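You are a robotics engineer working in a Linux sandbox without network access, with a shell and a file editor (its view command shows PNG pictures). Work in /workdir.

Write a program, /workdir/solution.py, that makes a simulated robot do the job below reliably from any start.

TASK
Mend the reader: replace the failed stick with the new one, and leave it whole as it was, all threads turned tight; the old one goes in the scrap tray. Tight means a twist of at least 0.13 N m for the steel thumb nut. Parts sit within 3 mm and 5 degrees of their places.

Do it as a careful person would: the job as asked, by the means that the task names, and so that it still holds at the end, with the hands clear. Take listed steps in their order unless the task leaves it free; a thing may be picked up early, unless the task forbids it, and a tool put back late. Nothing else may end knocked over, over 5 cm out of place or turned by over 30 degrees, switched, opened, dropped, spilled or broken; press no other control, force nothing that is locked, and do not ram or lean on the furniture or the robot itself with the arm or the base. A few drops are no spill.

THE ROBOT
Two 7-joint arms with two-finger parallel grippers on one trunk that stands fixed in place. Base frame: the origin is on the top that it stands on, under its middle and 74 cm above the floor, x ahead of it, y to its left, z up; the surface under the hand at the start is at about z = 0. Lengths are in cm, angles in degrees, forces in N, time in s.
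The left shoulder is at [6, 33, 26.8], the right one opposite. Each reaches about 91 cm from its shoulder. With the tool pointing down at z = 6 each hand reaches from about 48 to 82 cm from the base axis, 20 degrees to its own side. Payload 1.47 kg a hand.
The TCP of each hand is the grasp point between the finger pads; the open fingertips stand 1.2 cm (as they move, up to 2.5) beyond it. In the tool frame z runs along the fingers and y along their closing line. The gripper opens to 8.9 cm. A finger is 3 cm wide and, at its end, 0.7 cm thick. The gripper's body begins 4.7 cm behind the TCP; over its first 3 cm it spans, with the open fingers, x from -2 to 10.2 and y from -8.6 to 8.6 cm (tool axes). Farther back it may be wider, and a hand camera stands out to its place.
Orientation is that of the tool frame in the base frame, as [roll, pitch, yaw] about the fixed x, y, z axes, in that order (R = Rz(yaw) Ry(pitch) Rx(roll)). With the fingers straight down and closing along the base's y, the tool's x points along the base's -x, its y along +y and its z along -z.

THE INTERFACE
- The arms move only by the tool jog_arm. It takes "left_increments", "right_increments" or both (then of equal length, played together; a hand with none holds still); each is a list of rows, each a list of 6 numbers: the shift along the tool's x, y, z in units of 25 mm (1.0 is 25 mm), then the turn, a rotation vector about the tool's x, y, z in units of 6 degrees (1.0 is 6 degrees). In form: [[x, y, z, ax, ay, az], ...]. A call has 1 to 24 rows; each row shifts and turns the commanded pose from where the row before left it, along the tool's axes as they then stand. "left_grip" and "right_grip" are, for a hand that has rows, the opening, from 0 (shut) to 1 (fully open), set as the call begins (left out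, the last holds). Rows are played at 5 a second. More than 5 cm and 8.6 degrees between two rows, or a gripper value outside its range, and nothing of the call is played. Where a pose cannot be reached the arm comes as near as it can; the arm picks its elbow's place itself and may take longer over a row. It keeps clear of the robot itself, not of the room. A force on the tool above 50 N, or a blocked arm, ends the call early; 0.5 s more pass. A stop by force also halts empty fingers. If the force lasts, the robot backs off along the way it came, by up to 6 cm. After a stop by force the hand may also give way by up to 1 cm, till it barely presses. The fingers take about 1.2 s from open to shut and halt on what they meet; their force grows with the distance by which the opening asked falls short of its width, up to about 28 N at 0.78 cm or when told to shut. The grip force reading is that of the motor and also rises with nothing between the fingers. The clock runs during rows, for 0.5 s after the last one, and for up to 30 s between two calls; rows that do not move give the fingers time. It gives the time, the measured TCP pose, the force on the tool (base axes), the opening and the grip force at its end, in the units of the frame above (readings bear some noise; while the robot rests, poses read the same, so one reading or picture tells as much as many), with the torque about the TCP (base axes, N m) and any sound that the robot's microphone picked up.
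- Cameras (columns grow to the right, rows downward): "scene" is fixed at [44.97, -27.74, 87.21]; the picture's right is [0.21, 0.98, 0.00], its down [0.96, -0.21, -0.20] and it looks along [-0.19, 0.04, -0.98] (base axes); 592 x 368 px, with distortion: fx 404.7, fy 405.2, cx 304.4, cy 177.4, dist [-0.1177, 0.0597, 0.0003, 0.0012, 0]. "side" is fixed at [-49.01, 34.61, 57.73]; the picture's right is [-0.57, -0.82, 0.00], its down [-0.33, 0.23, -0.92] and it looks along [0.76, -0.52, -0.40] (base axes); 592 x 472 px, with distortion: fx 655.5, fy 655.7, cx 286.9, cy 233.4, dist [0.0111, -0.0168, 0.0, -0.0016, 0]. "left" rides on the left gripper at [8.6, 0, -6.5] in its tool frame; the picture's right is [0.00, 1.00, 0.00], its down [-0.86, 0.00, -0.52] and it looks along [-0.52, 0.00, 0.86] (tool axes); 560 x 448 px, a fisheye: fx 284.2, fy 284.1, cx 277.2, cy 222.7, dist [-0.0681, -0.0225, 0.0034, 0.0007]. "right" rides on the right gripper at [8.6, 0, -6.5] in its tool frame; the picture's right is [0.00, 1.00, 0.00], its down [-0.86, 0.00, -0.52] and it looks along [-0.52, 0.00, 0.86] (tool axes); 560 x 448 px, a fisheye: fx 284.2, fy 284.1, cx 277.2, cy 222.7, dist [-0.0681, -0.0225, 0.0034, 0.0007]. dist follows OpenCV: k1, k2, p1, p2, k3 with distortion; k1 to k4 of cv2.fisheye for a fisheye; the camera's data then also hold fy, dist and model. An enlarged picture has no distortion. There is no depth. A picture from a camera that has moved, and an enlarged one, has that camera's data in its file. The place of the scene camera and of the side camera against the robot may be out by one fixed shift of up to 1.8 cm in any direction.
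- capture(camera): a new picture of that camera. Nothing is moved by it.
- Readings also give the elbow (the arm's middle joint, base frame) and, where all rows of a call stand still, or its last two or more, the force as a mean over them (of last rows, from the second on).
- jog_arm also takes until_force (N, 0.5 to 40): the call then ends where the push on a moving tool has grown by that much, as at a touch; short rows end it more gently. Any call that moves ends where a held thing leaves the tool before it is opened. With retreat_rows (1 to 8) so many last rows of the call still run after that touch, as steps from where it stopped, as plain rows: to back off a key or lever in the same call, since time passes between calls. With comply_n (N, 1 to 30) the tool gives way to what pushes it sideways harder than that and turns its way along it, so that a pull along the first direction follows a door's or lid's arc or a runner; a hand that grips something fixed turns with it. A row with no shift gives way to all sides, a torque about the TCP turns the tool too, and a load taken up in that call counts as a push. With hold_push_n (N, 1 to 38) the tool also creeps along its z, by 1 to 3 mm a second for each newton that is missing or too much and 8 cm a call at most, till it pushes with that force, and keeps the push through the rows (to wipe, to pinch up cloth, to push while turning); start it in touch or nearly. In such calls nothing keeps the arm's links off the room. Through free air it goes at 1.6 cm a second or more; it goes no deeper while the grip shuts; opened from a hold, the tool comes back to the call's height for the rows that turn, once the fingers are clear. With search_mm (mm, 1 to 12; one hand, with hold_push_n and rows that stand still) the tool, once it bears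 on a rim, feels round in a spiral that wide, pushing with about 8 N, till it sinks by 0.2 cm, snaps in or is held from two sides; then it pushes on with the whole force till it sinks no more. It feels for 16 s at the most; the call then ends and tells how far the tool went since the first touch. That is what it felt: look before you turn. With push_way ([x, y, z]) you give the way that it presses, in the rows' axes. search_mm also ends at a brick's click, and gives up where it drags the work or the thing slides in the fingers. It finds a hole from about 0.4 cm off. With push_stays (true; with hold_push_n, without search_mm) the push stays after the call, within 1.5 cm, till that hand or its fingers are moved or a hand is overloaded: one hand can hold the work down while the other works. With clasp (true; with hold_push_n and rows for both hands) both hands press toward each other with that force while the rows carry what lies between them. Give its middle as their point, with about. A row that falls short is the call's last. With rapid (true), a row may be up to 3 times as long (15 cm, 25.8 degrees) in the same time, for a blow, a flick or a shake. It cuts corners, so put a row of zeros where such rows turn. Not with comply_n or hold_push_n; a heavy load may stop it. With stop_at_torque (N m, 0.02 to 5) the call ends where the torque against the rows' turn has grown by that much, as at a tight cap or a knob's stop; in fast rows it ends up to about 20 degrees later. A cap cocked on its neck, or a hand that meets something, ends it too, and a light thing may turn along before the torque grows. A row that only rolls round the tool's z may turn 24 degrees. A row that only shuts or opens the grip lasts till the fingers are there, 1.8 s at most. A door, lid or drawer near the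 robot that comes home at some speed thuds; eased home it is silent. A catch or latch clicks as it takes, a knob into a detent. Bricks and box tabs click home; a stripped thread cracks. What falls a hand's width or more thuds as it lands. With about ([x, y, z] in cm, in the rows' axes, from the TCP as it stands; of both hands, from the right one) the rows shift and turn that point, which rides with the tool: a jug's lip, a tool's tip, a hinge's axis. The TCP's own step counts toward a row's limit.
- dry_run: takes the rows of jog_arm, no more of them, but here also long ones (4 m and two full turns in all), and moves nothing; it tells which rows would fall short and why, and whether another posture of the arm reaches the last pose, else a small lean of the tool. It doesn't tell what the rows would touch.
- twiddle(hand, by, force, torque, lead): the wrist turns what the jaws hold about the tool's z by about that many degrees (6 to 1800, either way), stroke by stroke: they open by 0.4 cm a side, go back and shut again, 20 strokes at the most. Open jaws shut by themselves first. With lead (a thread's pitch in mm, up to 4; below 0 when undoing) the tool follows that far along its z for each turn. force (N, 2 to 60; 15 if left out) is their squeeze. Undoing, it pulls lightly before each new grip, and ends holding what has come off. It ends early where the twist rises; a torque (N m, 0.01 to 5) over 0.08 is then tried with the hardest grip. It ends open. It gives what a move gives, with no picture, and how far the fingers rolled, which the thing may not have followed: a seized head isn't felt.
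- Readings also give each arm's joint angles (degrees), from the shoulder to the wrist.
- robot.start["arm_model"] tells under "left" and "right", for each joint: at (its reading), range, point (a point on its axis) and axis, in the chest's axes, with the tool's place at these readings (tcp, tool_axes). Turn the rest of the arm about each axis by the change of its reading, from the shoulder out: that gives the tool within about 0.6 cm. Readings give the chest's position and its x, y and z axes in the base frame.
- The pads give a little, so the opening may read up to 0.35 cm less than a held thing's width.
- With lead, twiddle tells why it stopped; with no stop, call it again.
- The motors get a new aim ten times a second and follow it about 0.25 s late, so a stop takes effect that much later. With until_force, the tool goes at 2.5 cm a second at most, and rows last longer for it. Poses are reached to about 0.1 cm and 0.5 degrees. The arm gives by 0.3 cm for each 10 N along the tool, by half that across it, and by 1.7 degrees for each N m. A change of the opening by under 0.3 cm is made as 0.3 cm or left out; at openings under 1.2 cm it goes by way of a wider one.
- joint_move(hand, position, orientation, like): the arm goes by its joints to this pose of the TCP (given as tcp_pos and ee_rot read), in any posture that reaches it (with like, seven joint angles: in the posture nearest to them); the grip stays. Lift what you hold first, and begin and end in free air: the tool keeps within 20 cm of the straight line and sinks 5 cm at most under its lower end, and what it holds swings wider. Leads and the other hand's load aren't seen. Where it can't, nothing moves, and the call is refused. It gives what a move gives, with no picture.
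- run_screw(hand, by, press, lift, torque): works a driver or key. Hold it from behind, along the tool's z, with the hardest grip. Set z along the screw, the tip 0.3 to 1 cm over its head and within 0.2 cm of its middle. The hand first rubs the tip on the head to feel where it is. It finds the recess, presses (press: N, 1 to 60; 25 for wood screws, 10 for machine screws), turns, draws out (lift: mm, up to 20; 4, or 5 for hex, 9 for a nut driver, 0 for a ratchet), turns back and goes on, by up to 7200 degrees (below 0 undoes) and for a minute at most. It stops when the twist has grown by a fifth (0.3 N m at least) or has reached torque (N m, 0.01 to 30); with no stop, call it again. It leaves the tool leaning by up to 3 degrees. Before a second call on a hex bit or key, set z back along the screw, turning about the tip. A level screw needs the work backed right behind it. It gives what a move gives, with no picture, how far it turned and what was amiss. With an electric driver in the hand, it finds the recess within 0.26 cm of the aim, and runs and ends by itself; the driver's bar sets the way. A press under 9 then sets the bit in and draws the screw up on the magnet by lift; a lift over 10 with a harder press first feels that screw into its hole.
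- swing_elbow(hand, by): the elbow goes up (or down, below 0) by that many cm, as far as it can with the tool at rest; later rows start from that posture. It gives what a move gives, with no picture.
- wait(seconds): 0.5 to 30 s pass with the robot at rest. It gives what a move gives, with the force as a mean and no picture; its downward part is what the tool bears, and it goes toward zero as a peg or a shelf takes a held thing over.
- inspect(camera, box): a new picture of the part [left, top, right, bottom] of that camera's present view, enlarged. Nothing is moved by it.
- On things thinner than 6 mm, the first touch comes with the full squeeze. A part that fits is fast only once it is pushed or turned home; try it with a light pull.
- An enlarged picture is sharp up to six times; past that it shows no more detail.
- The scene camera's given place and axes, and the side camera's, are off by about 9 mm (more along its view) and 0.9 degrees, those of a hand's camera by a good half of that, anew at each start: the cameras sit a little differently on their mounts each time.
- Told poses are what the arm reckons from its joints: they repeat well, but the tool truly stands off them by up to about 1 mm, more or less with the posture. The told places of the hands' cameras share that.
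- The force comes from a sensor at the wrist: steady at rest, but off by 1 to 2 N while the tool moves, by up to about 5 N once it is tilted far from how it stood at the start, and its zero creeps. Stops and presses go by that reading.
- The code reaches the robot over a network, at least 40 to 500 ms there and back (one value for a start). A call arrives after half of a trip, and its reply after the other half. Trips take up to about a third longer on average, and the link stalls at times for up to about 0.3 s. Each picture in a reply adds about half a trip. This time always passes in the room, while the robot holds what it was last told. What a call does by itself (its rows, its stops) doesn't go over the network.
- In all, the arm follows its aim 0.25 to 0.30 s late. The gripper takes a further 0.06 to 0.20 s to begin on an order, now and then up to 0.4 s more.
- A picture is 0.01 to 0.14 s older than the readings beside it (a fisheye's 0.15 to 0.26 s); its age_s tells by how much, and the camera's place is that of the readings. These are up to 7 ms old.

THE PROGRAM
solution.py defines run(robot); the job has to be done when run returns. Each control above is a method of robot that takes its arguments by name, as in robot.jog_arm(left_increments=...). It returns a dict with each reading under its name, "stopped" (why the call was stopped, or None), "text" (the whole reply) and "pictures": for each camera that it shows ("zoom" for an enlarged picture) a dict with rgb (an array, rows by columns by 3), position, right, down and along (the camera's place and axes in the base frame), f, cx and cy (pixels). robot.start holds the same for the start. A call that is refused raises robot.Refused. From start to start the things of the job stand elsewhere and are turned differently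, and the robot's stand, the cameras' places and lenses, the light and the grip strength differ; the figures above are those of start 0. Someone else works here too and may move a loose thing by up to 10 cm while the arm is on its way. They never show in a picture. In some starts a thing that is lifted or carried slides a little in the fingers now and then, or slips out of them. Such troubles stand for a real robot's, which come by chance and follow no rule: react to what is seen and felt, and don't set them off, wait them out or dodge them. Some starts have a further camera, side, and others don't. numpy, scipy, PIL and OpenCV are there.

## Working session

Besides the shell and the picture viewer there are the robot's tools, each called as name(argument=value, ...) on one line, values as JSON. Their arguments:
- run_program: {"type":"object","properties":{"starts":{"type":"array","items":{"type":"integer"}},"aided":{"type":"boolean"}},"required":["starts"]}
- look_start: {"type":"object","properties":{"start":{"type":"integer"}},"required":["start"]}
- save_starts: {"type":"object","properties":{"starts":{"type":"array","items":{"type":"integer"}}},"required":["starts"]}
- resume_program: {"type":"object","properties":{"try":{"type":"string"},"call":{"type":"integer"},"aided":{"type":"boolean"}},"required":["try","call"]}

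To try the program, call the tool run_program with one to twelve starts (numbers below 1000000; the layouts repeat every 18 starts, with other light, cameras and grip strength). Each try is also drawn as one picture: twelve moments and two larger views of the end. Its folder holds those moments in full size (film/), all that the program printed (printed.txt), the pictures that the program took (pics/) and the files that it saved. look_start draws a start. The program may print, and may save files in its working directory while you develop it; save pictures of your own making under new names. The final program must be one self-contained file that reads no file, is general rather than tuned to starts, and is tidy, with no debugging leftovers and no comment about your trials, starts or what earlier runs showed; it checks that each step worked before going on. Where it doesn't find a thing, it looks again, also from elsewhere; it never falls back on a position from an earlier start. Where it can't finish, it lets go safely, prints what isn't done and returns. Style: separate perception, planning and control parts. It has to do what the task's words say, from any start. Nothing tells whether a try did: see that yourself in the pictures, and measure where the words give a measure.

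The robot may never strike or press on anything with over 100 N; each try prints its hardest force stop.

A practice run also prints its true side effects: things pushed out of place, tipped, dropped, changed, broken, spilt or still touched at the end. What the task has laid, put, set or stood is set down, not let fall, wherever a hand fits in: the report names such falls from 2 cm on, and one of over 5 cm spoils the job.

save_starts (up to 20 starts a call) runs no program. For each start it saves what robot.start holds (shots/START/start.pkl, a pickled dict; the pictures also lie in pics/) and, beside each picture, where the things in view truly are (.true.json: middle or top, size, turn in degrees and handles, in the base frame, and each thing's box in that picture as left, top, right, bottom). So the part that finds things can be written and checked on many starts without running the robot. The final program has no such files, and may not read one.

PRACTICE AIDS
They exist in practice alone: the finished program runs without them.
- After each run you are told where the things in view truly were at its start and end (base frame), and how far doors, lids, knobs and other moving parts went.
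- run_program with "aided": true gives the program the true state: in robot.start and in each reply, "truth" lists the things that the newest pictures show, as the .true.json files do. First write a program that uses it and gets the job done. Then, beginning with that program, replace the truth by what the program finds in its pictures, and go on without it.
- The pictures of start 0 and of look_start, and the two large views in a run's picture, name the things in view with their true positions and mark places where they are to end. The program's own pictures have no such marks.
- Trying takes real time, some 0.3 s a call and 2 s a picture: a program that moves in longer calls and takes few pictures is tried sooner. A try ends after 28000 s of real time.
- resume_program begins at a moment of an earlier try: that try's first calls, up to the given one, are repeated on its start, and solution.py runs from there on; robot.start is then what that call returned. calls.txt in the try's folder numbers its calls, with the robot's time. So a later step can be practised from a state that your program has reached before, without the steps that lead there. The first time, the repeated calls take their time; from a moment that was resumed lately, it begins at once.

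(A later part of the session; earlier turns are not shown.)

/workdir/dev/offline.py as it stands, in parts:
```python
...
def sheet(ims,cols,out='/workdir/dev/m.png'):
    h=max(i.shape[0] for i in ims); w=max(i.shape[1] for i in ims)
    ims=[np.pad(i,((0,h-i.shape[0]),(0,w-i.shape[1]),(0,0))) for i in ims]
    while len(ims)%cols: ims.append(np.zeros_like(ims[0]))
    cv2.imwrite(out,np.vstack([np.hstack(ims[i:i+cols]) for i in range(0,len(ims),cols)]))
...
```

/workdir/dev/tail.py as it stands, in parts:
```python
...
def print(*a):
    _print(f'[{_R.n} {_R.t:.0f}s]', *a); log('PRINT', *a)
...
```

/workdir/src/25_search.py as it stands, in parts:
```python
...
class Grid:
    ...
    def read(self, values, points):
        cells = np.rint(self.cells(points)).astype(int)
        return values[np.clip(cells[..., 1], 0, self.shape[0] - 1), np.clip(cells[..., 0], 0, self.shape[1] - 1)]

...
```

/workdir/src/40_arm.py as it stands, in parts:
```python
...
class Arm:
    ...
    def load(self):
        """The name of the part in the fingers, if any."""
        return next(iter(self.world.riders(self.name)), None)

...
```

```bash
cd /workdir && cat src/50_job.py; cat dev/tail.py dev/build.py
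```

```text
# ======================================================================================
# The job
# ======================================================================================

class Job(Handler):
    SWING = 23.5        # how far the jaws may roll to each side beside the hood
    TIGHT = 0.2         # N m; the task asks for 0.13 at least
    PRESSES = (25, 32, 36)      # how hard the reader is held down, from try to try

    def __init__(self, robot):
        super().__init__(robot)
        self.seats = dict(SEATS)

    def steps(self):
        first, second = NUTS
        return [("find the reader, the new stick and the tray", self.survey),
                ("undo the first nut", lambda: self.unscrew(first)),
                ("put the first nut aside", lambda: self.park(first)),
                ("undo the second nut", lambda: self.unscrew(second)),
                ("put the second nut aside", lambda: self.park(second)),
                ("take the hood off", lambda: self.park("hood")),
                ("take the heat sink off", lambda: self.park("heat sink")),
                ("look into the reader", self.look_inside),
                ("pull the plug", self.pull_plug),
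                ("draw the old stick from its socket", self.unseat_stick),
                ("put the old stick in the tray", self.scrap_stick),
                ("lay the new stick in", self.lay_stick),
                ("push the new stick home", self.seat_stick),
                ("push the plug in", self.fit_plug),
                ("put the heat sink on", lambda: self.fit_cover("heat sink")),
                ("put the hood on", lambda: self.fit_cover("hood")),
                ("put the first nut on", lambda: self.fit_nut(first)),
                ("tighten the first nut", lambda: self.tighten(first)),
                ("put the second nut on", lambda: self.fit_nut(second)),
                ("tighten the second nut", lambda: self.tighten(second)),
                ("check the work", self.check)]

    def seat(self, name):
        return self.world.pose("reader") @ self.seats[name]

    # ---- finding things

    def survey(self):
        world = self.world
        for name in SEATS:
            if name != "new stick":
                world.put(name, SEATS[name], "reader")
        self.discover("reader")
        self.map_table()
        for hand in HANDS[::-1]:
            self.calibrate(self.use(hand))
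        self.rest(self.arms[HANDS[0]])
        self.align_overhead()
        self.discover("tray")
        self.discover("new stick")
        self.floor.forget()
        self.map_table()

    def look_over(self, name):
        """Looks at a thing from straight above; gives the arm that did."""
        for _ in range(4):
            pose = self.world.pose(name)
            tools = [flat(*place_of(pose)[:2], 12, yaw_of(pose)) @ pointing_down(roll) for roll in range(0, 360, 45)]
            hand, index = self.planner.choose_visit(tools)
            arm = self.use(hand)
            self.travel(arm, tools[index])
            if self.locate(arm, name):
                return arm
        raise Failure(f"the {name} does not stay where it is seen")

    def look_inside(self):
        """Only the open reader shows at which end its socket is."""
        before = self.world.pose("reader")
        self.look_over("reader")
        if apart(before, self.world.pose("reader"))[1] > 90:
            for name in ("heat sink", "hood", *NUTS):
                self.seats[name] = turn(z=180) @ self.seats[name]

    # ---- nuts

    def grab_nut(self, nut, way):
        """Puts open jaws round a nut, rolled back for a stroke; gives the arm and that pose."""
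        for _ in range(3):
            arm, grasp = self.reach_for(nut, swing=self.SWING)
            start = self.seat(nut) @ grasp @ turn(z=-way * self.SWING)
            if self.come_down(arm, start):
                return arm, start
            arm.rise(self.HOVER)
        raise Failure(f"the fingers can't get round the {nut}")

    def stroke(self, arm, way, rows=2, squeeze=0.4, **options):
        """Shuts the jaws and rolls them through one stroke; way 1 tightens and -1 undoes."""
        roll = [0, 0, 0, 0, 0, way * 2 * self.SWING / rows]
        stopped = arm.jog([STILL] + [roll] * rows, NUT_GRASP.width - squeeze, **options)
        if abs(arm.opening - NUT_GRASP.width) > 0.3:
            raise Failure("the nut is not between the fingers")
        return stopped

    def swing_back(self, arm, start):
        roll = np.clip(between(arm.aim, start)[5] / 2, -24, 24)
        arm.jog([STILL] + [[0, 0, 0, 0, 0, roll]] * 2, NUT_GRASP.width + 0.6)

    def unscrew(self, nut):
        arm, start = self.grab_nut(nut, -1)
        for count in range(1, 80):
            self.stroke(arm, -1)
            if count >= 42 and count % 3 == 0 and self.comes_free(arm):
                arm.grip(NUT_GRASP.opening)
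                arm.rise(self.HOVER)
                self.world.put(nut, raised(self.seats[nut], THREAD_LENGTH), "reader")
                return
            self.swing_back(arm, start)
        raise Failure(f"the {nut} does not come off its thread")

    @staticmethod
    def comes_free(arm):
        """Pulls lightly at what the jaws hold, and lets it down again."""
        rest, lift = arm.force, arm.step_along(UP, 0.13)
        arm.jog([lift, lift, STILL, STILL])
        pull = rest[2] - arm.force[2]
        arm.jog([-lift, -lift])
        return pull < 1.6

    def fit_nut(self, nut):
        place = Place("reader", raised(self.seats[nut], THREAD_LENGTH))
        self.transfer(nut, lambda: [place], functools.partial(self.slide_on, depth=STUD_TOP - place.offset[2, 3]),
                      self.SWING)

    def tighten(self, nut):
        """Runs a nut down until a fresh stroke meets the full twist at once."""
        arm, start = self.grab_nut(nut, 1)
        near_seat = False
        for count in range(80):
            near_seat = near_seat or count >= 36
            stopped = self.stroke(arm, 1, *(12, 1.0) if near_seat else (2, 0.4), stop_at_torque=self.TIGHT)
            print("TIGHTEN", count, stopped, arm.torque, between(start, arm.pose).round(2))
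            if stopped and near_seat and between(start, arm.pose)[5] < 8:
                break
            near_seat = near_seat or bool(stopped)
            self.swing_back(arm, start)
        else:
            raise Failure(f"the {nut} does not come tight")
        arm.grip(NUT_GRASP.opening)
        arm.rise(self.HOVER)
        self.world.put(nut, self.seats[nut], "reader")
        if not self.confirm(arm, nut):
            raise Failure(f"the {nut} is tight but not down on the hood")

    # ---- covers

    def fit_cover(self, name):
        place = Place("reader", self.seats[name])
        self.transfer(name, lambda: [place], functools.partial(self.slide_on, depth=STUD_TOP - place.offset[2, 3]))

    # ---- work with two hands

    def take_places(self, holds, works):
        """Brings one hand near a hold on the reader and the other near its work on it.

        Gives the holding arm, its tool pose, the working arm and its pose in the reader's frame.
        """
        world = self.world
        for _ in range(4):
            hand, *chosen = self.planner.choose_pair(*[[(world.pose("reader") @ pose, *rest) for pose, *rest in options]
                                                       for options in (holds, works)])
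            holder, worker = self.use(hand), self.arms[other_hand(hand)]
            hold, work = holds[chosen[0]], works[chosen[1]]
            if self.stand_by(holder, *hold[:2]):
                tool = world.pose("reader") @ hold[0]
                if self.stand_by(worker, *work[:2]):
                    return holder, tool, worker, work[0]
            self.stand_back(holder, worker)
        raise Failure("the reader does not stay where it is seen")

    def stand_by(self, arm, pose, opening):
        tool = self.world.pose("reader") @ pose
        arm.grip(opening)
        self.travel(arm, tool @ shift(z=-5.5), tool)
        return self.locate(arm, "reader")

    def stand_back(self, holder, worker):
        """Draws the free hands back along their fingers, and sends the holding one away."""
        for arm in (worker, holder):
            if not arm.at_rest and not arm.load:
                arm.move(arm.pose @ shift(z=-8), pace=1.5)
        self.rest(holder)

    def join_in(self, worker, work, grasp):
        """Grips with the second hand once the first has its hold; tells whether that went well."""
        if not self.locate(worker, "reader", self.world.pose("reader") @ work):
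            return False
        tool = self.world.pose("reader") @ work
        return self.come_down(worker, tool, -tool[:3, 2]) and self.close_on(worker, grasp)

    @staticmethod
    def press_down(arm, tool, force):
        """Leans shut fingers on the reader until they bear this force."""
        if arm.feel(raised(tool, 0.7), 6, 0.5):
            return False
        arm.zero_force()
        arm.feel(raised(tool, -0.4), 4, 0.15)
        return arm.is_at(tool, 0.4) and arm.bear(force)

    def pull_plug(self):
        grasp = GRASPS["plug"]
        works = [(SEATS["plug"] @ turn(z=yaw) @ pose, grasp.opening, cost + abs(yaw) / 40)
                 for yaw in (0, -25, 25) for pose, cost in grasps_of("plug")]
        for force in self.PRESSES:
            holder, hold, worker, work = self.take_places(stick_presses(), works)
            to_socket = self.world.pose("reader")[:3, 0]    # a press away from it would unseat the stick
            if self.press_down(holder, hold, force * UP - 3 * to_socket) and self.join_in(worker, work, grasp):
                tool = worker.pose
                if worker.urge(UP, 0.6 * force + 5, 1.2):
                    worker.feel(raised(tool, 1.6), 8, 0.2)
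                if worker.push[2] > -3.5 and abs(worker.opening - grasp.width) < 0.25:
                    self.attach(worker, "plug", tool)
                worker.ease()
            holder.ease()
            if not worker.load:
                worker.grip(grasp.opening)
            self.stand_back(holder, worker)
            if worker.load:
                return self.park_plug(worker)
        raise Failure("the plug does not come out")

    def park_plug(self, arm):
        """The plug can't stand on its pin, so it is stood in the bore of a nut."""
        places = [Place(nut, flat(0, 0, NUT_HEIGHT, yaw)) for nut in NUTS for yaw in range(0, 360, 45)]
        self.transfer("plug", lambda: places, functools.partial(self.slide_on, depth=PIN_LENGTH), arm=arm)

    def fit_plug(self):
        places = [Place("reader", SEATS["plug"] @ turn(z=yaw), abs(yaw) / 40) for yaw in (0, -20, 20)]
        self.transfer("plug", lambda: places, self.push_plug)

    def push_plug(self, arm, pose):
        """Pushes the plug until it clicks; without a click it has to withstand a light pull."""
        if not self.thread_on(arm, pose, 0.7):
            return False
        arm.urge(-UP, 38, self.height_over(arm, pose) + 0.5)
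        clicked = bool(arm.heard)
        print("PLUG", clicked, arm.heard, arm.push, self.height_over(arm, pose))
        arm.ease()
        return clicked or not self.comes_free(arm)

    def slide_stick(self, name, way, travel, force):
        """Pushes (way 1) or pulls (-1) the stick in the bay while the other hand holds the reader down."""
        works = [(self.world.offset(name) @ shift(-0.1) @ pose, STICK_GRASP.opening, cost)
                 for pose, cost in grasps_of(name)]
        holder, hold, worker, work = self.take_places(plate_presses(), works)
        if self.press_down(holder, hold, force * UP) and self.join_in(worker, work, STICK_GRASP):
            if way > 0:
                worker.bear(4 * UP)
            clicked = worker.urge(way * self.world.pose("reader")[:3, 0], force + 3, travel)
            print("SLIDE", clicked, worker.heard, worker.push)
            worker.ease()
        worker.grip(STICK_GRASP.opening)
        holder.ease()
        self.stand_back(holder, worker)
        self.measure_stick(worker, name)

    def measure_stick(self, arm, name):
        """How far the stick lies behind its seat."""
        seat = self.seats[name]
        self.world.put(name, seat @ shift(-STICK_TRAVEL / 2), "reader")
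        self.locate(arm, "reader")
        if not self.refit(arm, name, (0.7, 0.15, 0.2, 0, 2, 0)):
            raise Failure(f"the {name} is not in the bay")
        self.locate(arm, "reader")
        print("STICK", between(seat, self.world.offset(name)).round(2))

    def stick_gap(self, name):
        return self.seats[name][0, 3] - self.world.offset(name)[0, 3]

    def unseat_stick(self):
        self.measure_stick(self.look_over("reader"), "old stick")
        for force in self.PRESSES:
            if self.stick_gap("old stick") > STICK_TRAVEL - 0.1:
                return
            self.slide_stick("old stick", -1, STICK_TRAVEL - self.stick_gap("old stick"), force)
        if self.stick_gap("old stick") < STICK_TRAVEL - 0.15:
            raise Failure("the old stick does not leave its socket")

    def seat_stick(self):
        for force in self.PRESSES:
            self.slide_stick("new stick", 1, self.stick_gap("new stick") + 0.6, force)
            if self.stick_gap("new stick") < 0.12:
                self.world.put("new stick", self.seats["new stick"], "reader")
                return
        raise Failure("the new stick does not go home")

    # ---- sticks

    def scrap_stick(self):
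        places = [Place("tray", flat(x, 0, TRAY_FLOOR, yaw) @ shift(0.28), abs(x) / 2)
                  for x in (0, -1.2, 1.2) for yaw in (0, 180)]
        self.transfer("old stick", lambda: places, self.set_down)

    def lay_stick(self):
        place = Place("reader", SEATS["new stick"] @ shift(-STICK_TRAVEL - 0.04))
        self.transfer("new stick", lambda: [place], functools.partial(self.slide_on, depth=0.45))

    # ---- the end

    def check(self):
        arm = self.look_over("reader")
        for arm in self.arms.values():
            self.rest(arm)

    def let_go(self):
        """Sets down what is still held and takes the hands away."""
        for arm in self.arms.values():
            try:
                if arm.load:
                    self.park(arm.load, arm)
                if not arm.at_rest:
                    arm.grip(arm.opening + 1.2)
                    arm.glide([arm.pose @ shift(z=-8)], 1.0)
            except Failure as trouble:
                print(f"The {arm.name} hand could not be cleared: {trouble}.")


def run(robot):
    job = Job(robot)
    steps = job.steps()
    for index, (label, step) in enumerate(steps):
        try:
            step()
        except Failure as trouble:
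            print(f"Could not {label}: {trouble}.")
            job.let_go()
            print("Not done: " + "; ".join(label for label, _ in steps[index:]) + ".")
            return
    print("The reader is mended.")


# ---------------------------------------------------------------- DEV TAIL (not in the final build)
import os, pickle, json, time, traceback
np.set_printoptions(precision=2, suppress=True, linewidth=200)
_LOG = None; _R = None; _print = print
TRUE = {"reader": "reader base", "hood": "fan hood", "heat sink": "heat sink", "plug": "retaining plug", "old stick": "failed stick",
        "new stick": "new stick", "tray": "scrap tray", "first nut": "steel thumb nut", "second nut": "steel thumb nut"}
MIDDLE = {"reader": (0, 0, 1.95), "hood": (0, 0, 1.2), "heat sink": (0, 0, .85), "plug": (0, 0, .22), "old stick": (-.28, 0, .4),
          "new stick": (-.28, 0, .4), "tray": (0, 0, 1.1), "first nut": (0, 0, .55), "second nut": (0, 0, .55)}
def log(*a):
    _LOG.write(f'{_R.n:4d} {_R.t:6.1f} ' + ' '.join(str(x) for x in a) + '\n'); _LOG.flush()
def print(*a):
    _print(f'[{_R.n} {_R.t:.0f}s]', *a); log('PRINT', *a)
def vs_truth(name, pose):
    T = [t for t in (_R.truth or []) if t['name'] == TRUE[name] and 'centre' in t]
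    if not T: return ''
    c = carry(pose, MIDDLE[name]); t = min(T, key=lambda t: np.linalg.norm(c - t['centre']))
    dy = wrap(2 * (yaw_of(pose) - t['yaw'] + 90 * ('stick' in name))) / 2
    return f"ERR {c - t['centre']} yaw {dy:.1f} tilt {t['tilt']}"
class Proxy:
    def __init__(s, robot):
        s.robot, s.Refused, s.n, s.t, s.truth, s.last = robot, robot.Refused, 0, robot.start['time_s'], robot.start.get('truth'), dict(robot.start)
        s.start = robot.start
    def __getattr__(s, name):
        def call(**k):
            s.n += 1
            try: r = getattr(s.robot, name)(**k)
            except s.Refused as e:
                log('REFUSED', name, e); raise
            s.t = r.get('time_s', s.t); s.truth = r.get('truth') or s.truth
            s.last.update({a: b for a, b in r.items() if a not in ('pictures', 'truth')})
            hands = [h for h in HANDS if h + '_increments' in k or k.get('hand') == h]
            for h in hands:
                rows = np.array(k.get(h + '_increments', [[0] * 6])) * Arm.ROW_UNITS
                opts = {a: (round(b * 8.9, 2) if a.endswith('grip') else b) for a, b in k.items() if not a.endswith('increments') and a not in ('hand', 'position', 'orientation', 'like', 'push_way')}
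                log(' ', name[:5], h[0], len(rows), rows.sum(0), *[f'{a.split("_")[-1]}={b}' for a, b in opts.items()], '->', r[h + '_tcp_pos'], r[h + '_ee_rot'], 'F', r[h + '_force'], 'T', r[h + '_wrist_torque'], 'w', r[h + '_grip_width'],
                    ('q ' + str(np.round(r[h + '_joint angles']).astype(int)) if np.abs(rows[:, :3]).sum() > 5 or name == 'joint_move' else ''), ('HEARD ' + str(r['heard'])) if r.get('heard') else '', ('STOP ' + r['stopped'][:110]) if r.get('stopped') else '')
            if not hands and name == 'wait': log('  wait', *[(r[h + '_force'], r[h + '_wrist_torque']) for h in HANDS], r.get('heard') or '')
            elif not hands and r.get('heard'): log('  HEARD', r['heard'])
            return r
        return call
def overlay(view, shape, pose, tag, others=()):
    o = Outline(view, shape, pose, 3, others); im = np.ascontiguousarray(view.rgb[:, :, ::-1])
    if len(o.points):
        e, s = o.nearest_edges(np.zeros(len(o.points)), 1.5); tol = max(1., .03 * view.scale(place_of(pose)))
        for p, ee, ss in zip(o.pixels, e, s):
            cv2.circle(im, tuple(int(v) for v in p * 16), 18, (0, 255, 0) if abs(ee) < tol and ss > .35 else (0, 0, 255), -1, cv2.LINE_AA, 4)
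    cv2.putText(im, f'{_R.n} {tag}', (3, 16), 0, .55, (0, 255, 255), 2)
    cv2.imwrite(f'o_{_R.n:04d}.jpg', im)
_views = {}
def _keep(view, **k):
    pickle.dump(dict(lens=view.lens, png=cv2.imencode('.png', view.rgb)[1], pose=view.pose, tool=view.tool, truth=_R.truth, places=dict(_JOB.world.places),
                     screens=[(s.normals, s.offsets) for s in view.screens if isinstance(s, Solid)], **k), open(f'v_{_R.n:04d}.pkl', 'wb'))
_view = Scout.view
def _v(self, arm, points=None):
    v = _views['last'] = _view(self, arm, points); return v
Scout.view = _v
_rate = Scout.rate
def _r(self, arm, name, guess, focus=None):
    rating, pose = _rate(self, arm, name, guess, focus)
    log('RATE', name, arm and arm.name, f'{rating:.2f}', place_of(pose), f'yaw {yaw_of(pose):.1f}', 'moved', between(guess, pose), vs_truth(name, pose))
    overlay(_views['last'], self.world.shape(name), pose, f'{name} {rating:.2f}', self.world.solids(without=[name, *self.world.riders(name)]))
    _keep(_views['last'], kind='rate', name=name, guess=guess, result=pose)
    return Sighting(rating, pose)
Scout.rate = _r
_refit = Scout.refit
def _f(self, arm, name, spans):
    before = self.world.pose(name); ok = _refit(self, arm, name, spans); pose = self.world.pose(name); fit = _views['fit']
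    log('REFIT', name, 'on', self.world.parent(name), ok, f'rating {fit.found:.2f}', 'moved', between(before, fit.pose), vs_truth(name, fit.pose))
    overlay(_views['last'], SHAPES[name], fit.pose, f'refit {name} {fit.found:.2f}', self.world.solids(without=[name]))
    _keep(_views['last'], kind='refit', name=name, guess=before, result=fit.pose, spans=spans)
    return ok
Scout.refit = _f
_best_fit = best_fit
def best_fit(*a, **k):
    r = _best_fit(*a, **k); _views['fit'] = Fit(r[1], 0, r[0]); return r
_fit_mount = fit_mount
def fit_mount(views, shape, poses, mount):
    r = _fit_mount(views, shape, poses, mount)
    log('MOUNT', len(views), between(mount, r[0]), f'miss {r[2]:.2f}', place_of(r[1]), yaw_of(r[1]).round(2), vs_truth('reader', r[1])); return r
def _trace(cls, name, show=lambda a, r: ''):
    f = getattr(cls, name)
    def g(self, *a, **k):
        t = time.process_time()
        try: r = f(self, *a, **k)
        except Failure as e:
            log('FAIL in', name, e); raise
        log(name.upper(), show(a, r), f'cpu {time.process_time() - t:.1f}'); return r
    setattr(cls, name, g)
_trace(Planner, 'route', lambda a, r: (a[0], place_of(a[1]), f'top {max(p[2, 3] for p in r[0]):.1f} cost {r[1]:.1f}'))
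_trace(Planner, 'approach', lambda a, r: (r[1].round(), f'{r[2]:.1f}'))
_trace(Planner, 'choose_visit', lambda a, r: r); _trace(Planner, 'choose_pair', lambda a, r: r)
for _n in ('come_down', 'close_on', 'set_down', 'thread_on', 'slide_on'): _trace(Handler, _n, lambda a, r: r)
def _floor_png(job):
    f = job.floor; im = np.zeros((*f.grid.shape, 3), np.uint8); im[f.known] = 90; im[f.clutter] = (0, 0, 200)
    im[..., 1] = np.maximum(im[..., 1], np.clip(f.terrain(job.world) * 25, 0, 255)); cv2.imwrite('floor.png', im.transpose(1, 0, 2))
def _state(job):
    return dict(places=dict(job.world.places), floor={k: getattr(job.floor, k) for k in ('known', 'clutter', 'heights')}, n=_R.n, t=_R.t, last=dict(_R.last), aims={h: a.aim for h, a in job.arms.items()},
                arms={h: (a.mount, a.at_rest) for h, a in job.arms.items()}, extra={k: v for k, v in job.__dict__.items() if k not in ('world', 'floor', 'arms', 'planner', 'parking', 'overhead', 'robot')})
_Job = Job
class Job(_Job):
    def __init__(self, robot):
        global _JOB
        _JOB = self; super().__init__(robot); self.first_step = 0
        if _STATE:
            self.world.places.update(_STATE['places']); self.floor.__dict__.update(_STATE['floor']); self.__dict__.update(_STATE['extra'])
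            for h, a in self.arms.items():
                a.mount, a.at_rest = _STATE['arms'][h]; a.read(_STATE['last']); a.aim = _STATE.get('aims', {}).get(h, a.pose)
            self.first_step = _CFG['step']
    def steps(self):
        def wrapped(i, label, step):
            def go():
                pickle.dump(_state(self), open(f'state_{i:02d}.pkl', 'wb')); log('=====', i, label); _print(f'== {i} [{_R.n} {_R.t:.0f}s] {label}')
                if i >= _CFG.get('stop', 99): raise SystemExit
                if i == _CFG.get('probe_step', self.first_step) and _CFG.get('probe') and os.getcwd().endswith(str(_CFG.get('probe_start', ''))):
                    exec(open(_CFG['probe']).read(), globals(), {'job': self, 'robot': _R})
                step(); _floor_png(self)
            return go
        return [(label, wrapped(i, label, step)) for i, (label, step) in enumerate(super().steps())][self.first_step:]
    def let_go(self):
        log(traceback.format_exc())
        if not _CFG.get('no_let_go'): super().let_go()
_run = run
def run(robot):
    global _LOG, _R, _STATE, _CFG
    _CFG = CONFIG; _LOG = open('log.txt', 'w'); _R = Proxy(robot); _STATE = None
    if robot.start['time_s'] > 0:
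        d = '/workdir/runs/' + _CFG['run']; _R.start = pickle.load(open(d + '/start.pkl', 'rb')); _STATE = pickle.load(open(f"{d}/state_{_CFG['step']:02d}.pkl", 'rb')); _R.n = _STATE['n']; _R.last = dict(_STATE['last'])
        assert abs(_STATE['t'] - robot.start['time_s']) < 1, (_STATE['t'], robot.start['time_s'])
    pickle.dump(dict(_R.start), open('start.pkl', 'wb')); t = time.time()
    try: _run(_R)
    except SystemExit: pass
    except Exception: log(traceback.format_exc()); _print(traceback.format_exc()[-1500:])
    _print(f'END calls {_R.n} sim {_R.t:.0f} real {time.time() - t:.0f} cpu {time.process_time():.0f}')
"""python3 dev/build.py final | [run=025_start1 step=5 stop=9 probe=/path no_let_go=1]"""
import sys,glob,pickle
parts=[open(f).read().strip('\n') for f in sorted(glob.glob('/workdir/src/*.py'))]
text='\n\n\n'.join(parts)+'\n'
if sys.argv[1:]!=['final']:
    cfg={k:(int(v) if v.isdigit() else v) for k,v in (a.split('=') for a in sys.argv[1:])}
    if 'run' in cfg:
        cfg['run']=glob.glob('/workdir/runs/%03d*'%cfg['run'] if isinstance(cfg['run'],int) else '/workdir/runs/'+cfg['run'])[0].split('/')[-1]
        st=pickle.load(open(f"/workdir/runs/{cfg['run']}/state_{cfg['step']:02d}.pkl",'rb'))
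        print('resume',cfg['run'],'call',st['n'],'t',st['t'],[l.strip() for l in open(f"/workdir/runs/{cfg['run']}/calls.txt") if l.split()[0]==str(st['n'])])
    text+=f'\nCONFIG = {cfg!r}\n'+open('/workdir/dev/tail.py').read()
compile(text,'solution.py','exec'); open('/workdir/solution.py','w').write(text)
```

```bash
cd /workdir && ls runs | tail -12; grep -h "STOP" runs/031_start20/log.txt | sed 's/.*STOP//' | sed 's/[0-9.]\+/N/g' | sort | uniq -c; grep -h "STOP" runs/031_start21/log.txt | sed 's/.*STOP//' | sed 's/[0-9.]\+/N/g' | sort | uniq -c; ls runs/031_start21 | grep -v "^[ov]_" ; cat dev/offline.py dev/views.py dev/t_views.py dev/t_search.py dev/ed.py; grep -n "slipped" -B8 -A14 runs/031_start21/log.txt | cut -c1-260
```

```text
027_start19
028_start19
029_start19
030_start19
031_start20
031_start21
031_start22
031_start23
032_start19
032_start20
032_start21
032_start22
      2  stopped in row N (left hand): the force on the tool changed by as much as was asked; the commanded pose now li
     18  stopped in row N (left hand): the torque grew by the amount asked; the commanded pose is now the measured one
      2  stopped in row N (right hand): the force on the tool changed by as much as was asked; the commanded pose now 
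      6  stopped in row N (right hand): the force on the tool changed by as much as was asked; the commanded pose now l
      1  stopped in row N (right hand): the torque grew by the amount asked; the commanded pose is now the measured one
      1  stopped in row N (left hand): the force on the tool changed by as much as was asked; the commanded pose now l
      4  stopped in row N (left hand): the force on the tool changed by as much as was asked; the commanded pose now li
      1  stopped in row N (left hand): the held thing left the tool; the commanded pose is now the measured one
      3  stopped in row N (right hand): the force on the tool changed by as much as was asked; the commanded pose now l
calls.txt
film
film.png
floor.png
log.txt
pics
printed.txt
solution.py
start.pkl
state_00.pkl
state_01.pkl
state_02.pkl
state_03.pkl
state_04.pkl
state_05.pkl
state_06.pkl
state_07.pkl
state_08.pkl
state_09.pkl
state_10.pkl
import sys,pickle,time,glob
for f in sorted(glob.glob('/workdir/src/[0-3]*.py')): exec(compile(open(f).read(),f,'exec'))
sys.path.insert(0,'/workdir/dev'); from truth import things
np.set_printoptions(precision=2,suppress=True,linewidth=170)
def sheet(ims,cols,out='/workdir/dev/m.png'):
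    h=max(i.shape[0] for i in ims); w=max(i.shape[1] for i in ims)
    ims=[np.pad(i,((0,h-i.shape[0]),(0,w-i.shape[1]),(0,0))) for i in ims]
    while len(ims)%cols: ims.append(np.zeros_like(ims[0]))
    cv2.imwrite(out,np.vstack([np.hstack(ims[i:i+cols]) for i in range(0,len(ims),cols)]))
def start(i): return pickle.load(open(f'/workdir/shots/{i}/start.pkl','rb'))
def true_world(i):
    T={t['name']:t for t in things(i)}; w=World()
    c=lambda n:T[n].get('centre',T[n].get('top'))[:2]
    w.put('reader',flat(*c('reader base'),0,T['reader base']['yaw']))
    for n in SEATS:
        if n!='new stick': w.put(n,SEATS[n],'reader')
    w.put('tray',flat(*c('scrap tray'),0,T['scrap tray']['yaw']))
    w.put('new stick',flat(*c('new stick'),0,T['new stick']['yaw']-90)@shift(0.28))
    return w
def draw(view,shape,pose,k=1.6,name=''):
    o=Outline(view,shape,pose,3); im=cv2.resize(view.rgb[:,:,::-1],None,fx=k,fy=k,interpolation=cv2.INTER_CUBIC)
    if len(o.points):
        e,s=o.nearest_edges(np.zeros(len(o.points)),1.5)
        for p,ee,ss in zip(o.pixels,e,s):
            cv2.circle(im,tuple(int(v) for v in ((p+.5)*k-.5)*16),20,(0,255,0) if abs(ee)<1 and ss>.35 else (0,0,255),-1,cv2.LINE_AA,4)
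    cv2.putText(im,name,(3,14),0,.5,(0,255,255),1)
    return im
exec(open('/workdir/dev/offline.py').read())
def load(path):
    d=pickle.load(open(path,'rb')); pic=dict(d['lens']); pic['rgb']=cv2.imdecode(d['png'],1)
    v=View(pic,d['pose'],[Solid(*s) for s in d['screens']],d['tool']); W=World(); W.places.update(d['places'])
    return d,v,W
# re-run the saved rate/refit views through the present code
exec(open('/workdir/dev/views.py').read())
for p in sys.argv[1:]:
    d,v,W=load(p); name=d['name']; t=time.time()
    if d['kind']=='refit':
        shape=SHAPES[name]; oth=W.solids(without=[name]); r,pose=best_fit(v,shape,d['guess'],d['spans'],(0.03,0.03,0.03,0.3,0.3,0.3*bool(shape.repeat)),oth)
    else:
        shape=W.shape(name); oth=W.solids(without=[name,*W.riders(name)]); r,pose=identify(v,shape,d['guess'],oth,(0,0,0.15,0.3,0.3,0) if name=='reader' and d['tool'] is not None else np.zeros(6))
    if d['kind']=='refit' or 'stick' in name: print(p[-22:],d['kind'],name,W.parent(name) if name in W.places else '',f'{r:.2f} col {colour_match(v,shape,pose,oth):.2f}',between(d['result'],pose),f'{time.time()-t:.1f}s')
exec(open('/workdir/dev/offline.py').read())
for i in map(int,sys.argv[1:]):
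    s=start(i); W=true_world(i)
    p=s['pictures']['scene']; v=View(p,camera_pose(p)); out=[]; t0=time.time()
    for name in ('reader','tray','new stick'):
        sh=W.shape(name); C=search(v,sh,(32,-20),45); R=[identify(v,sh,c) for c in C]
        t=W.pose(name); d=[np.linalg.norm(place_of(f)[:2]-t[:2,3]) for _,f in R]
        out.append(name+' '+' '.join(f'{r:.2f}/{dd:.0f}' for (r,_),dd in zip(R,d))+f' yaw {wrap(yaw_of(R[0][1])-yaw_of(t)):.0f}')
    print(i,' | '.join(out),round(time.time()-t0,1))
def sub(path, old, new):
    path='/workdir/src/'+path if '/' not in path else path
    t=open(path).read()
    assert t.count(old)==1, (path, t.count(old), old[:70])
    open(path,'w').write(t.replace(old,new))
def between(path, start, end, new):
    path='/workdir/src/'+path if '/' not in path else path
    t=open(path).read()
    assert t.count(start)==1, (path, t.count(start), start[:70])
    a=t.index(start); b=len(t) if end is None else t.index(end,a+1)
    open(path,'w').write(t[:a]+new+t[b:])
662- 494  849.9 COME_DOWN True cpu 0.0
663- 495  851.3   jog_a l 1 [0. 0. 0. 0. 0. 0.] grip=1.2 -> [25.53, 5.07, 4.08] [179.7, 0.0, 88.4] F [0.3, 0.0, -0.5] T [0.0, 0.05, -0.01] w 2.21   
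664- 495  851.3 CLOSE_ON True cpu 0.0
665- 496  853.9   jog_a l 10 [-0.02  0.04 -2.2  -0.08  0.08  0.07] force=9 -> [25.51, 5.1, 6.25] [179.7, 0.1, 88.4] F [0.5, 0.0, -1.0] T [-0.01, 0.07, -0.02] w 2.21   
666- 496  853.9 ROUTE ('left', array([ 10.57, -18.39,   6.07]), 'top 7.6 cost 0.2') cpu 0.1
667- 496  853.9 APPROACH (array([83.,  0.,  2., 98., -0., 82., 30.]), '0.0') cpu 0.0
668- 497  856.6   jog_a l 24 [-14.71   5.55  -1.34   0.21  -0.23  87.65] -> [23.88, -0.57, 7.64] [179.6, 0.0, 55.4] F [0.6, 0.4, -0.7] T [-0.06, 0.08, -0.02] w 1.2 q [ 56  -1   6 147   0  34 117]  STOP stopped in row 11 (left hand): the held thing left the too
669- 498  857.8   wait ([0.7, 0.4, -0.8], [-0.06, 0.1, -0.02]) ([-0.2, -0.6, -1.0], [0.08, -0.02, -0.03]) 
670: 498  857.8 PRINT the old stick slipped out of the fingers; looking for it
671- 499  859.0   jog_a l 1 [0. 0. 0. 0. 0. 0.] grip=3.2 -> [23.88, -0.57, 7.62] [179.6, 0.1, 55.5] F [0.7, 0.4, -0.7] T [-0.06, 0.1, -0.02] w 3.19   
672- 500  860.2   jog_a l 3 [-0.01  0.04 -6.37 -0.   -0.07 -0.07] -> [23.86, -0.59, 14.02] [179.6, 0.1, 55.5] F [0.5, 0.1, -0.8] T [-0.02, 0.07, -0.02] w 3.19 q [ 56 -10   6 143   1  46 116]  
673- 502  860.2 RATE old stick left 0.00 [24.31  0.84  0.  ] yaw -112.0 moved [0. 0. 0. 0. 0. 0.] ERR [-0.09 -0.1  -2.  ] yaw 3.0 tilt 90
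674- 503  860.2 RATE old stick left 0.00 [26.71  0.24  0.  ] yaw -80.0 moved [0. 0. 0. 0. 0. 0.] ERR [ 2.16 -0.68 -2.  ] yaw 35.0 tilt 90
675- 504  860.2 RATE old stick left 0.12 [27.69  9.93  0.  ] yaw 72.0 moved [  -1.98   -0.03    0.     -0.      0.   -179.98] ERR [ 3.11  8.47 -2.  ] yaw 7.0 tilt 90
676- 505  862.3   jog_a l 4 [-0.03  0.05 -7.99 -0.    0.   -0.  ] -> [23.91, -0.57, 22.02] [179.6, 0.1, 55.5] F [0.7, 0.2, -0.6] T [-0.03, 0.1, -0.02] w 3.19 q [ 55 -17   7 136   2  61 116]  
677- 507  862.3 RATE old stick left 0.00 [24.11  0.64  0.  ] yaw -112.0 moved [0. 0. 0. 0. 0. 0.] ERR [-0.29 -0.3  -2.  ] yaw 3.0 tilt 90
678- 508  862.3 RATE old stick left 0.00 [26.71  0.24  0.  ] yaw -80.0 moved [0. 0. 0. 0. 0. 0.] ERR [ 2.16 -0.68 -2.  ] yaw 35.0 tilt 90
679- 509  862.3 RATE old stick left 0.17 [27.61  9.98  0.  ] yaw 72.3 moved [  -1.81   -0.06    0.     -0.      0.   -179.69] ERR [ 3.03  8.51 -2.  ] yaw 7.3 tilt 90
680- 510  864.4   jog_a l 4 [ 0.02  0.08 -7.99 -0.    0.   -0.  ] -> [23.91, -0.58, 29.93] [179.6, 0.1, 55.5] F [0.7, 0.0, -0.8] T [-0.01, 0.1, -0.02] w 3.19 q [ 54 -20   7 125   2  74 115]  
681- 512  864.4 RATE old stick left 0.00 [24.31  0.84  0.  ] yaw -112.0 moved [0. 0. 0. 0. 0. 0.] ERR [-0.09 -0.1  -2.  ] yaw 3.0 tilt 90
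682- 513  864.4 RATE old stick left 0.29 [ 11.5 -14.3   0. ] yaw 124.2 moved [   0.27   -0.2     0.     -0.      0.   -179.84] ERR [-12.85 -15.73  -2.  ] yaw 59.2 tilt 90
683- 514  864.4 RATE old stick left 0.19 [27.63  9.39 -0.  ] yaw 72.9 moved [  -1.19   -0.05   -0.     -0.      0.   -179.09] ERR [ 3.04  7.92 -2.  ] yaw 7.9 tilt 90
684- 514  864.4 ROUTE ('left', array([-22.59,  49.51,  34.  ]), 'top 34.0 cost 8.1') cpu 0.1
--
789-    stopped = self.jog(steps[first:first + 24], opening, **options)
790-  File "solution.py", line 1420, in jog
791-    self.track(functools.reduce(nudge, steps, self.aim), stopped)
792-    ~~~~~~~~~~^^^^^^^^^^^^^^^^^^^^^^^^^^^^^^^^^^^^^^^^^^^^^^^^^^^
793-  File "solution.py", line 1431, in track
794-    self.feel_load(stopped)
795-    ~~~~~~~~~~~~~~^^^^^^^^^
796-  File "solution.py", line 1442, in feel_load
797:    raise Dropped(f"the {name} slipped out of the fingers")
798:<run_path>.Dropped: the old stick slipped out of the fingers
799-
800-During handling of the above exception, another exception occurred:
801-
802-Traceback (most recent call last):
803-  File "solution.py", line 2247, in run
804-    step()
805-    ~~~~^^
806-  File "solution.py", line 2373, in go
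807-    step(); _floor_png(self)
808-    ~~~~^^
809-  File "solution.py", line 2216, in scrap_stick
810-    self.transfer("old stick", lambda: places, self.set_down)
811-    ~~~~~~~~~~~~~^^^^^^^^^^^^^^^^^^^^^^^^^^^^^^^^^^^^^^^^^^^^
812-  File "solution.py", line 1893, in transfer
```

```bash
cd /workdir && ls runs/031_start21/pics | tail -40 | tr '\n' ' '; cat dev/mont.py; python3 dev/mont.py dev/m.png 2 700x560 runs/031_start21/pics/*50[12]_* 2>&1 | tail -1; python3 - <<'E'
import pickle
d=pickle.load(open('/workdir/runs/031_start21/v_0502.pkl','rb'))
for t in d['truth']: print(t)
E
```

```text
610_right.json 610_right.png 611_zoom.json 611_zoom.png 612_zoom.json 612_zoom.png 613_zoom.json 613_zoom.png 617_right.json 617_right.png 618_zoom.json 618_zoom.png 619_zoom.json 619_zoom.png 620_zoom.json 620_zoom.png 624_right.json 624_right.png 625_zoom.json 625_zoom.png 626_zoom.json 626_zoom.png 627_zoom.json 627_zoom.png 630_right.json 630_right.png 631_zoom.json 631_zoom.png 632_zoom.json 632_zoom.png 633_zoom.json 633_zoom.png 636_right.json 636_right.png 637_zoom.json 637_zoom.png 638_zoom.json 638_zoom.png 639_zoom.json 639_zoom.png import sys,cv2,numpy as np,os
def mont(files,out,cols=3,w=592,h=476):
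    ims=[]
    for f in files:
        im=cv2.imread(f)
        s=min(w/im.shape[1],h/im.shape[0])
        im=cv2.resize(im,None,fx=s,fy=s,interpolation=cv2.INTER_CUBIC if s>1 else cv2.INTER_AREA)
        c=np.zeros((h,w,3),np.uint8); c[:im.shape[0],:im.shape[1]]=im[:h,:w]
        cv2.putText(c,os.path.basename(f)[:-4],(3,14),0,0.5,(0,255,255),1)
        ims.append(c)
    while len(ims)%cols: ims.append(np.zeros((h,w,3),np.uint8))
    cv2.imwrite(out,np.vstack([np.hstack(ims[i:i+cols]) for i in range(0,len(ims),cols)]))
if __name__=='__main__':
    a=sys.argv[1:]
    out=a[0]; cols=int(a[1]); w,h=map(int,a[2].split('x'))
    mont(a[3:],out,cols,w,h)
AttributeError: 'NoneType' object has no attribute 'shape'
{'name': 'reader base', 'centre': [25.5, 5.1, 2.0], 'size': [18.8, 6.6, 3.9], 'yaw': -92.0, 'tilt': 0, 'foot_top_z': [0.0, 3.9]}
{'name': 'heat sink', 'centre': [40.1, 4.7, 0.9], 'size': [18.0, 4.4, 1.7], 'yaw': -93.0, 'tilt': 0, 'foot_top_z': [0.0, 1.7]}
{'name': 'fan hood', 'centre': [38.6, -17.9, 1.2], 'size': [18.0, 4.8, 2.4], 'yaw': -108.0, 'tilt': 0, 'foot_top_z': [0.0, 2.4]}
{'name': 'new stick', 'centre': [22.4, -21.6, 0.4], 'size': [2.2, 0.8, 8.2], 'yaw': 33.0, 'tilt': 90, 'foot_top_z': [0.0, 0.8]}
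{'name': 'retaining plug', 'centre': [34.2, -10.3, 1.3], 'size': [1.5, 1.5, 2.1], 'yaw': 177.0, 'tilt': 0, 'foot_top_z': [0.2, 2.3]}
{'name': 'steel thumb nut', 'centre': [34.2, -10.3, 0.6], 'size': [2.2, 2.2, 1.1], 'yaw': -2.0, 'tilt': 0, 'foot_top_z': [0.0, 1.1]}
{'name': 'steel thumb nut', 'centre': [25.3, -10.3, 0.6], 'size': [2.2, 2.2, 1.1], 'yaw': 1.0, 'tilt': 0, 'foot_top_z': [0.0, 1.1]}
{'name': 'failed stick', 'centre': [24.5, 1.2, 2.4], 'size': [2.2, 0.8, 8.2], 'yaw': -25.0, 'tilt': 90, 'foot_top_z': [2.0, 2.8]}
{'name': 'scrap tray', 'top': [10.8, -18.5, 0.4], 'size': [12.2, 6.7], 'yaw': -55.0}
{'name': 'backup cell', 'centre': [19.5, 19.2, 2.5], 'size': [1.8, 1.8, 5.0], 'yaw': -90.0, 'tilt': 0, 'foot_top_z': [0.0, 5.0]}
{'name': 'red thumb nut', 'centre': [28.5, 18.2, 0.6], 'size': [2.2, 2.2, 1.1], 'yaw': -90.0, 'tilt': 0, 'foot_top_z': [0.0, 1.1]}
{'name': 'scrap tray', 'centre': [10.8, -18.5, 1.1], 'size': [13.0, 7.5, 2.2], 'yaw': -55.0, 'tilt': 0, 'foot_top_z': [0.0, 2.2]}
{'name': 'red thumb nut', 'centre': [28.5, 23.7, 0.6], 'size': [2.2, 2.2, 1.1], 'yaw': -90.0, 'tilt': 0, 'foot_top_z': [0.0, 1.1]}
{'name': 'case fan', 'centre': [20.5, 25.7, 2.9], 'size': [1.5, 5.0, 5.0], 'yaw': -90.0, 'tilt': 0, 'foot_top_z': [0.4, 5.4]}
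{'name': 'dust filter', 'centre': [20.5, 29.1, 4.0], 'size': [0.5, 5.0, 7.2], 'yaw': -90.0, 'tilt': 0, 'foot_top_z': [0.4, 7.6]}
{'name': 'side panel', 'centre': [38.5, 26.7, 5.8], 'size': [19.1, 0.3, 10.9], 'yaw': -90.0, 'tilt': 3, 'foot_top_z': [0.4, 11.3]}
```

```bash
cd /workdir && python3 dev/mont.py dev/m.png 2 700x560 $(ls runs/031_start21/pics/*.png | grep -E "/(49[0-9]|50[0-6])_" | tail -7 | head -4); ls runs/031_start21/pics/*.png | grep -E "/(49[0-9]|50[0-6])_"
```

```text
runs/031_start21/pics/490_zoom.png
runs/031_start21/pics/506_zoom.png
```

View /workdir/dev/m.png

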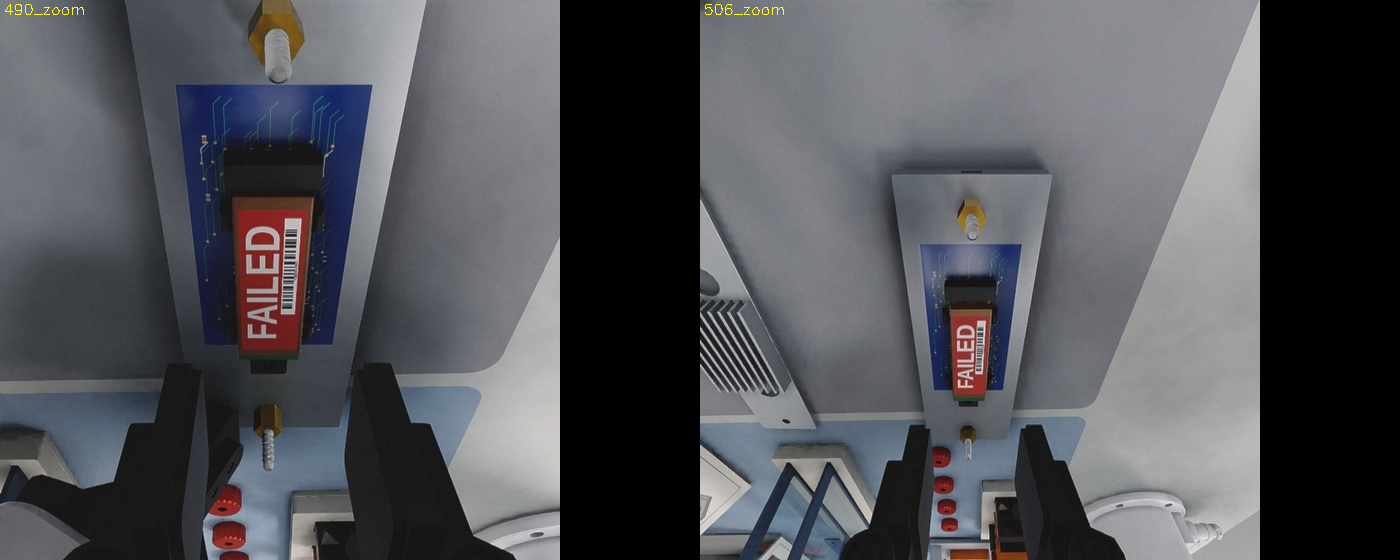

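```bash
cd /workdir && ls runs/031_start21/pics/*.png | grep -E "/5[0-4][0-9]_" | tr '\n' ' '; python3 dev/mont.py dev/m.png 3 560x448 $(ls runs/031_start21/pics/*.png | grep -E "/5[1-4][0-9]_" | head -6)
```

```text
runs/031_start21/pics/506_zoom.png runs/031_start21/pics/507_zoom.png runs/031_start21/pics/508_zoom.png runs/031_start21/pics/511_zoom.png runs/031_start21/pics/515_zoom.png runs/031_start21/pics/525_zoom.png runs/031_start21/pics/539_zoom.png runs/031_start21/pics/540_zoom.png runs/031_start21/pics/541_zoom.png runs/031_start21/pics/545_zoom.png 
```

View /workdir/dev/m.png

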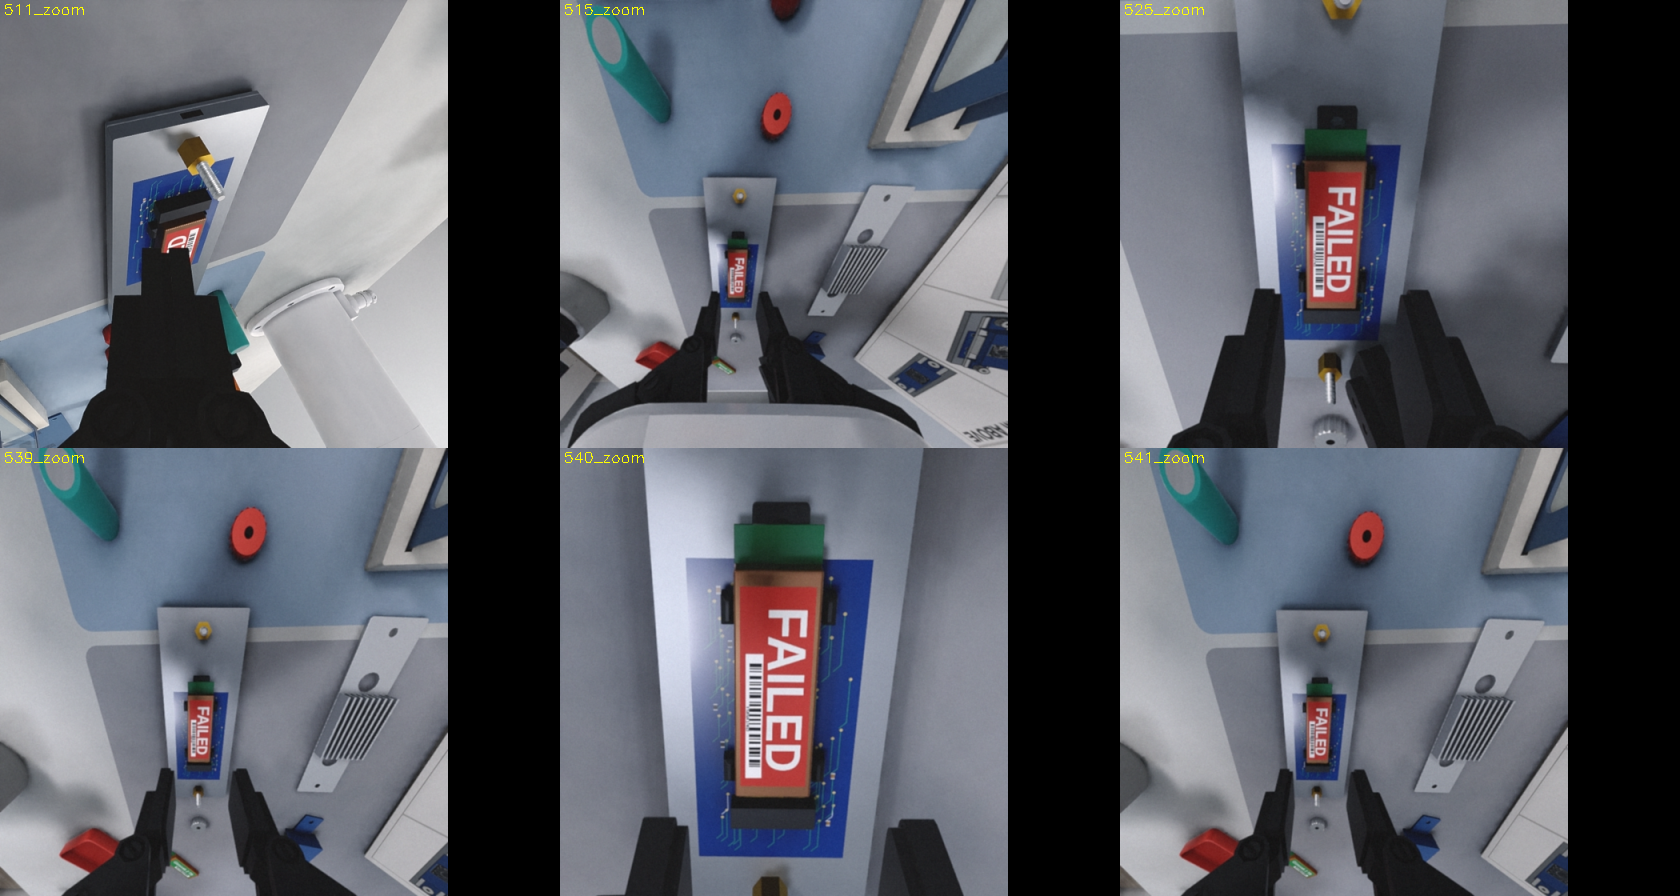

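```bash
cd /workdir && python3 - <<'E'
exec(open('/workdir/dev/views.py').read())
ims=[load(f'runs/031_start21/v_{n:04d}.pkl')[1].rgb[:,:,::-1] for n in (502,507,512)]
sheet(ims,3)
E
ls runs/031_start21/pics/*.png | grep -E "/5[4-9][0-9]_" | tr '\n' ' '
```

```text
runs/031_start21/pics/540_zoom.png runs/031_start21/pics/541_zoom.png runs/031_start21/pics/545_zoom.png runs/031_start21/pics/554_left.png runs/031_start21/pics/555_zoom.png runs/031_start21/pics/556_zoom.png runs/031_start21/pics/557_zoom.png runs/031_start21/pics/559_left.png runs/031_start21/pics/560_zoom.png runs/031_start21/pics/561_zoom.png runs/031_start21/pics/562_zoom.png runs/031_start21/pics/564_left.png runs/031_start21/pics/565_zoom.png runs/031_start21/pics/566_zoom.png runs/031_start21/pics/567_zoom.png runs/031_start21/pics/570_scene.png runs/031_start21/pics/571_zoom.png runs/031_start21/pics/572_zoom.png runs/031_start21/pics/573_zoom.png runs/031_start21/pics/576_left.png runs/031_start21/pics/577_zoom.png runs/031_start21/pics/578_zoom.png runs/031_start21/pics/579_zoom.png runs/031_start21/pics/583_left.png runs/031_start21/pics/584_zoom.png runs/031_start21/pics/585_zoom.png runs/031_start21/pics/586_zoom.png runs/031_start21/pics/589_left.png runs/031_start21/pics/590_zoom.png runs/031_start21/pics/591_zoom.png runs/031_start21/pics/592_zoom.png runs/031_start21/pics/596_left.png runs/031_start21/pics/597_zoom.png runs/031_start21/pics/598_zoom.png runs/031_start21/pics/599_zoom.png 
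```

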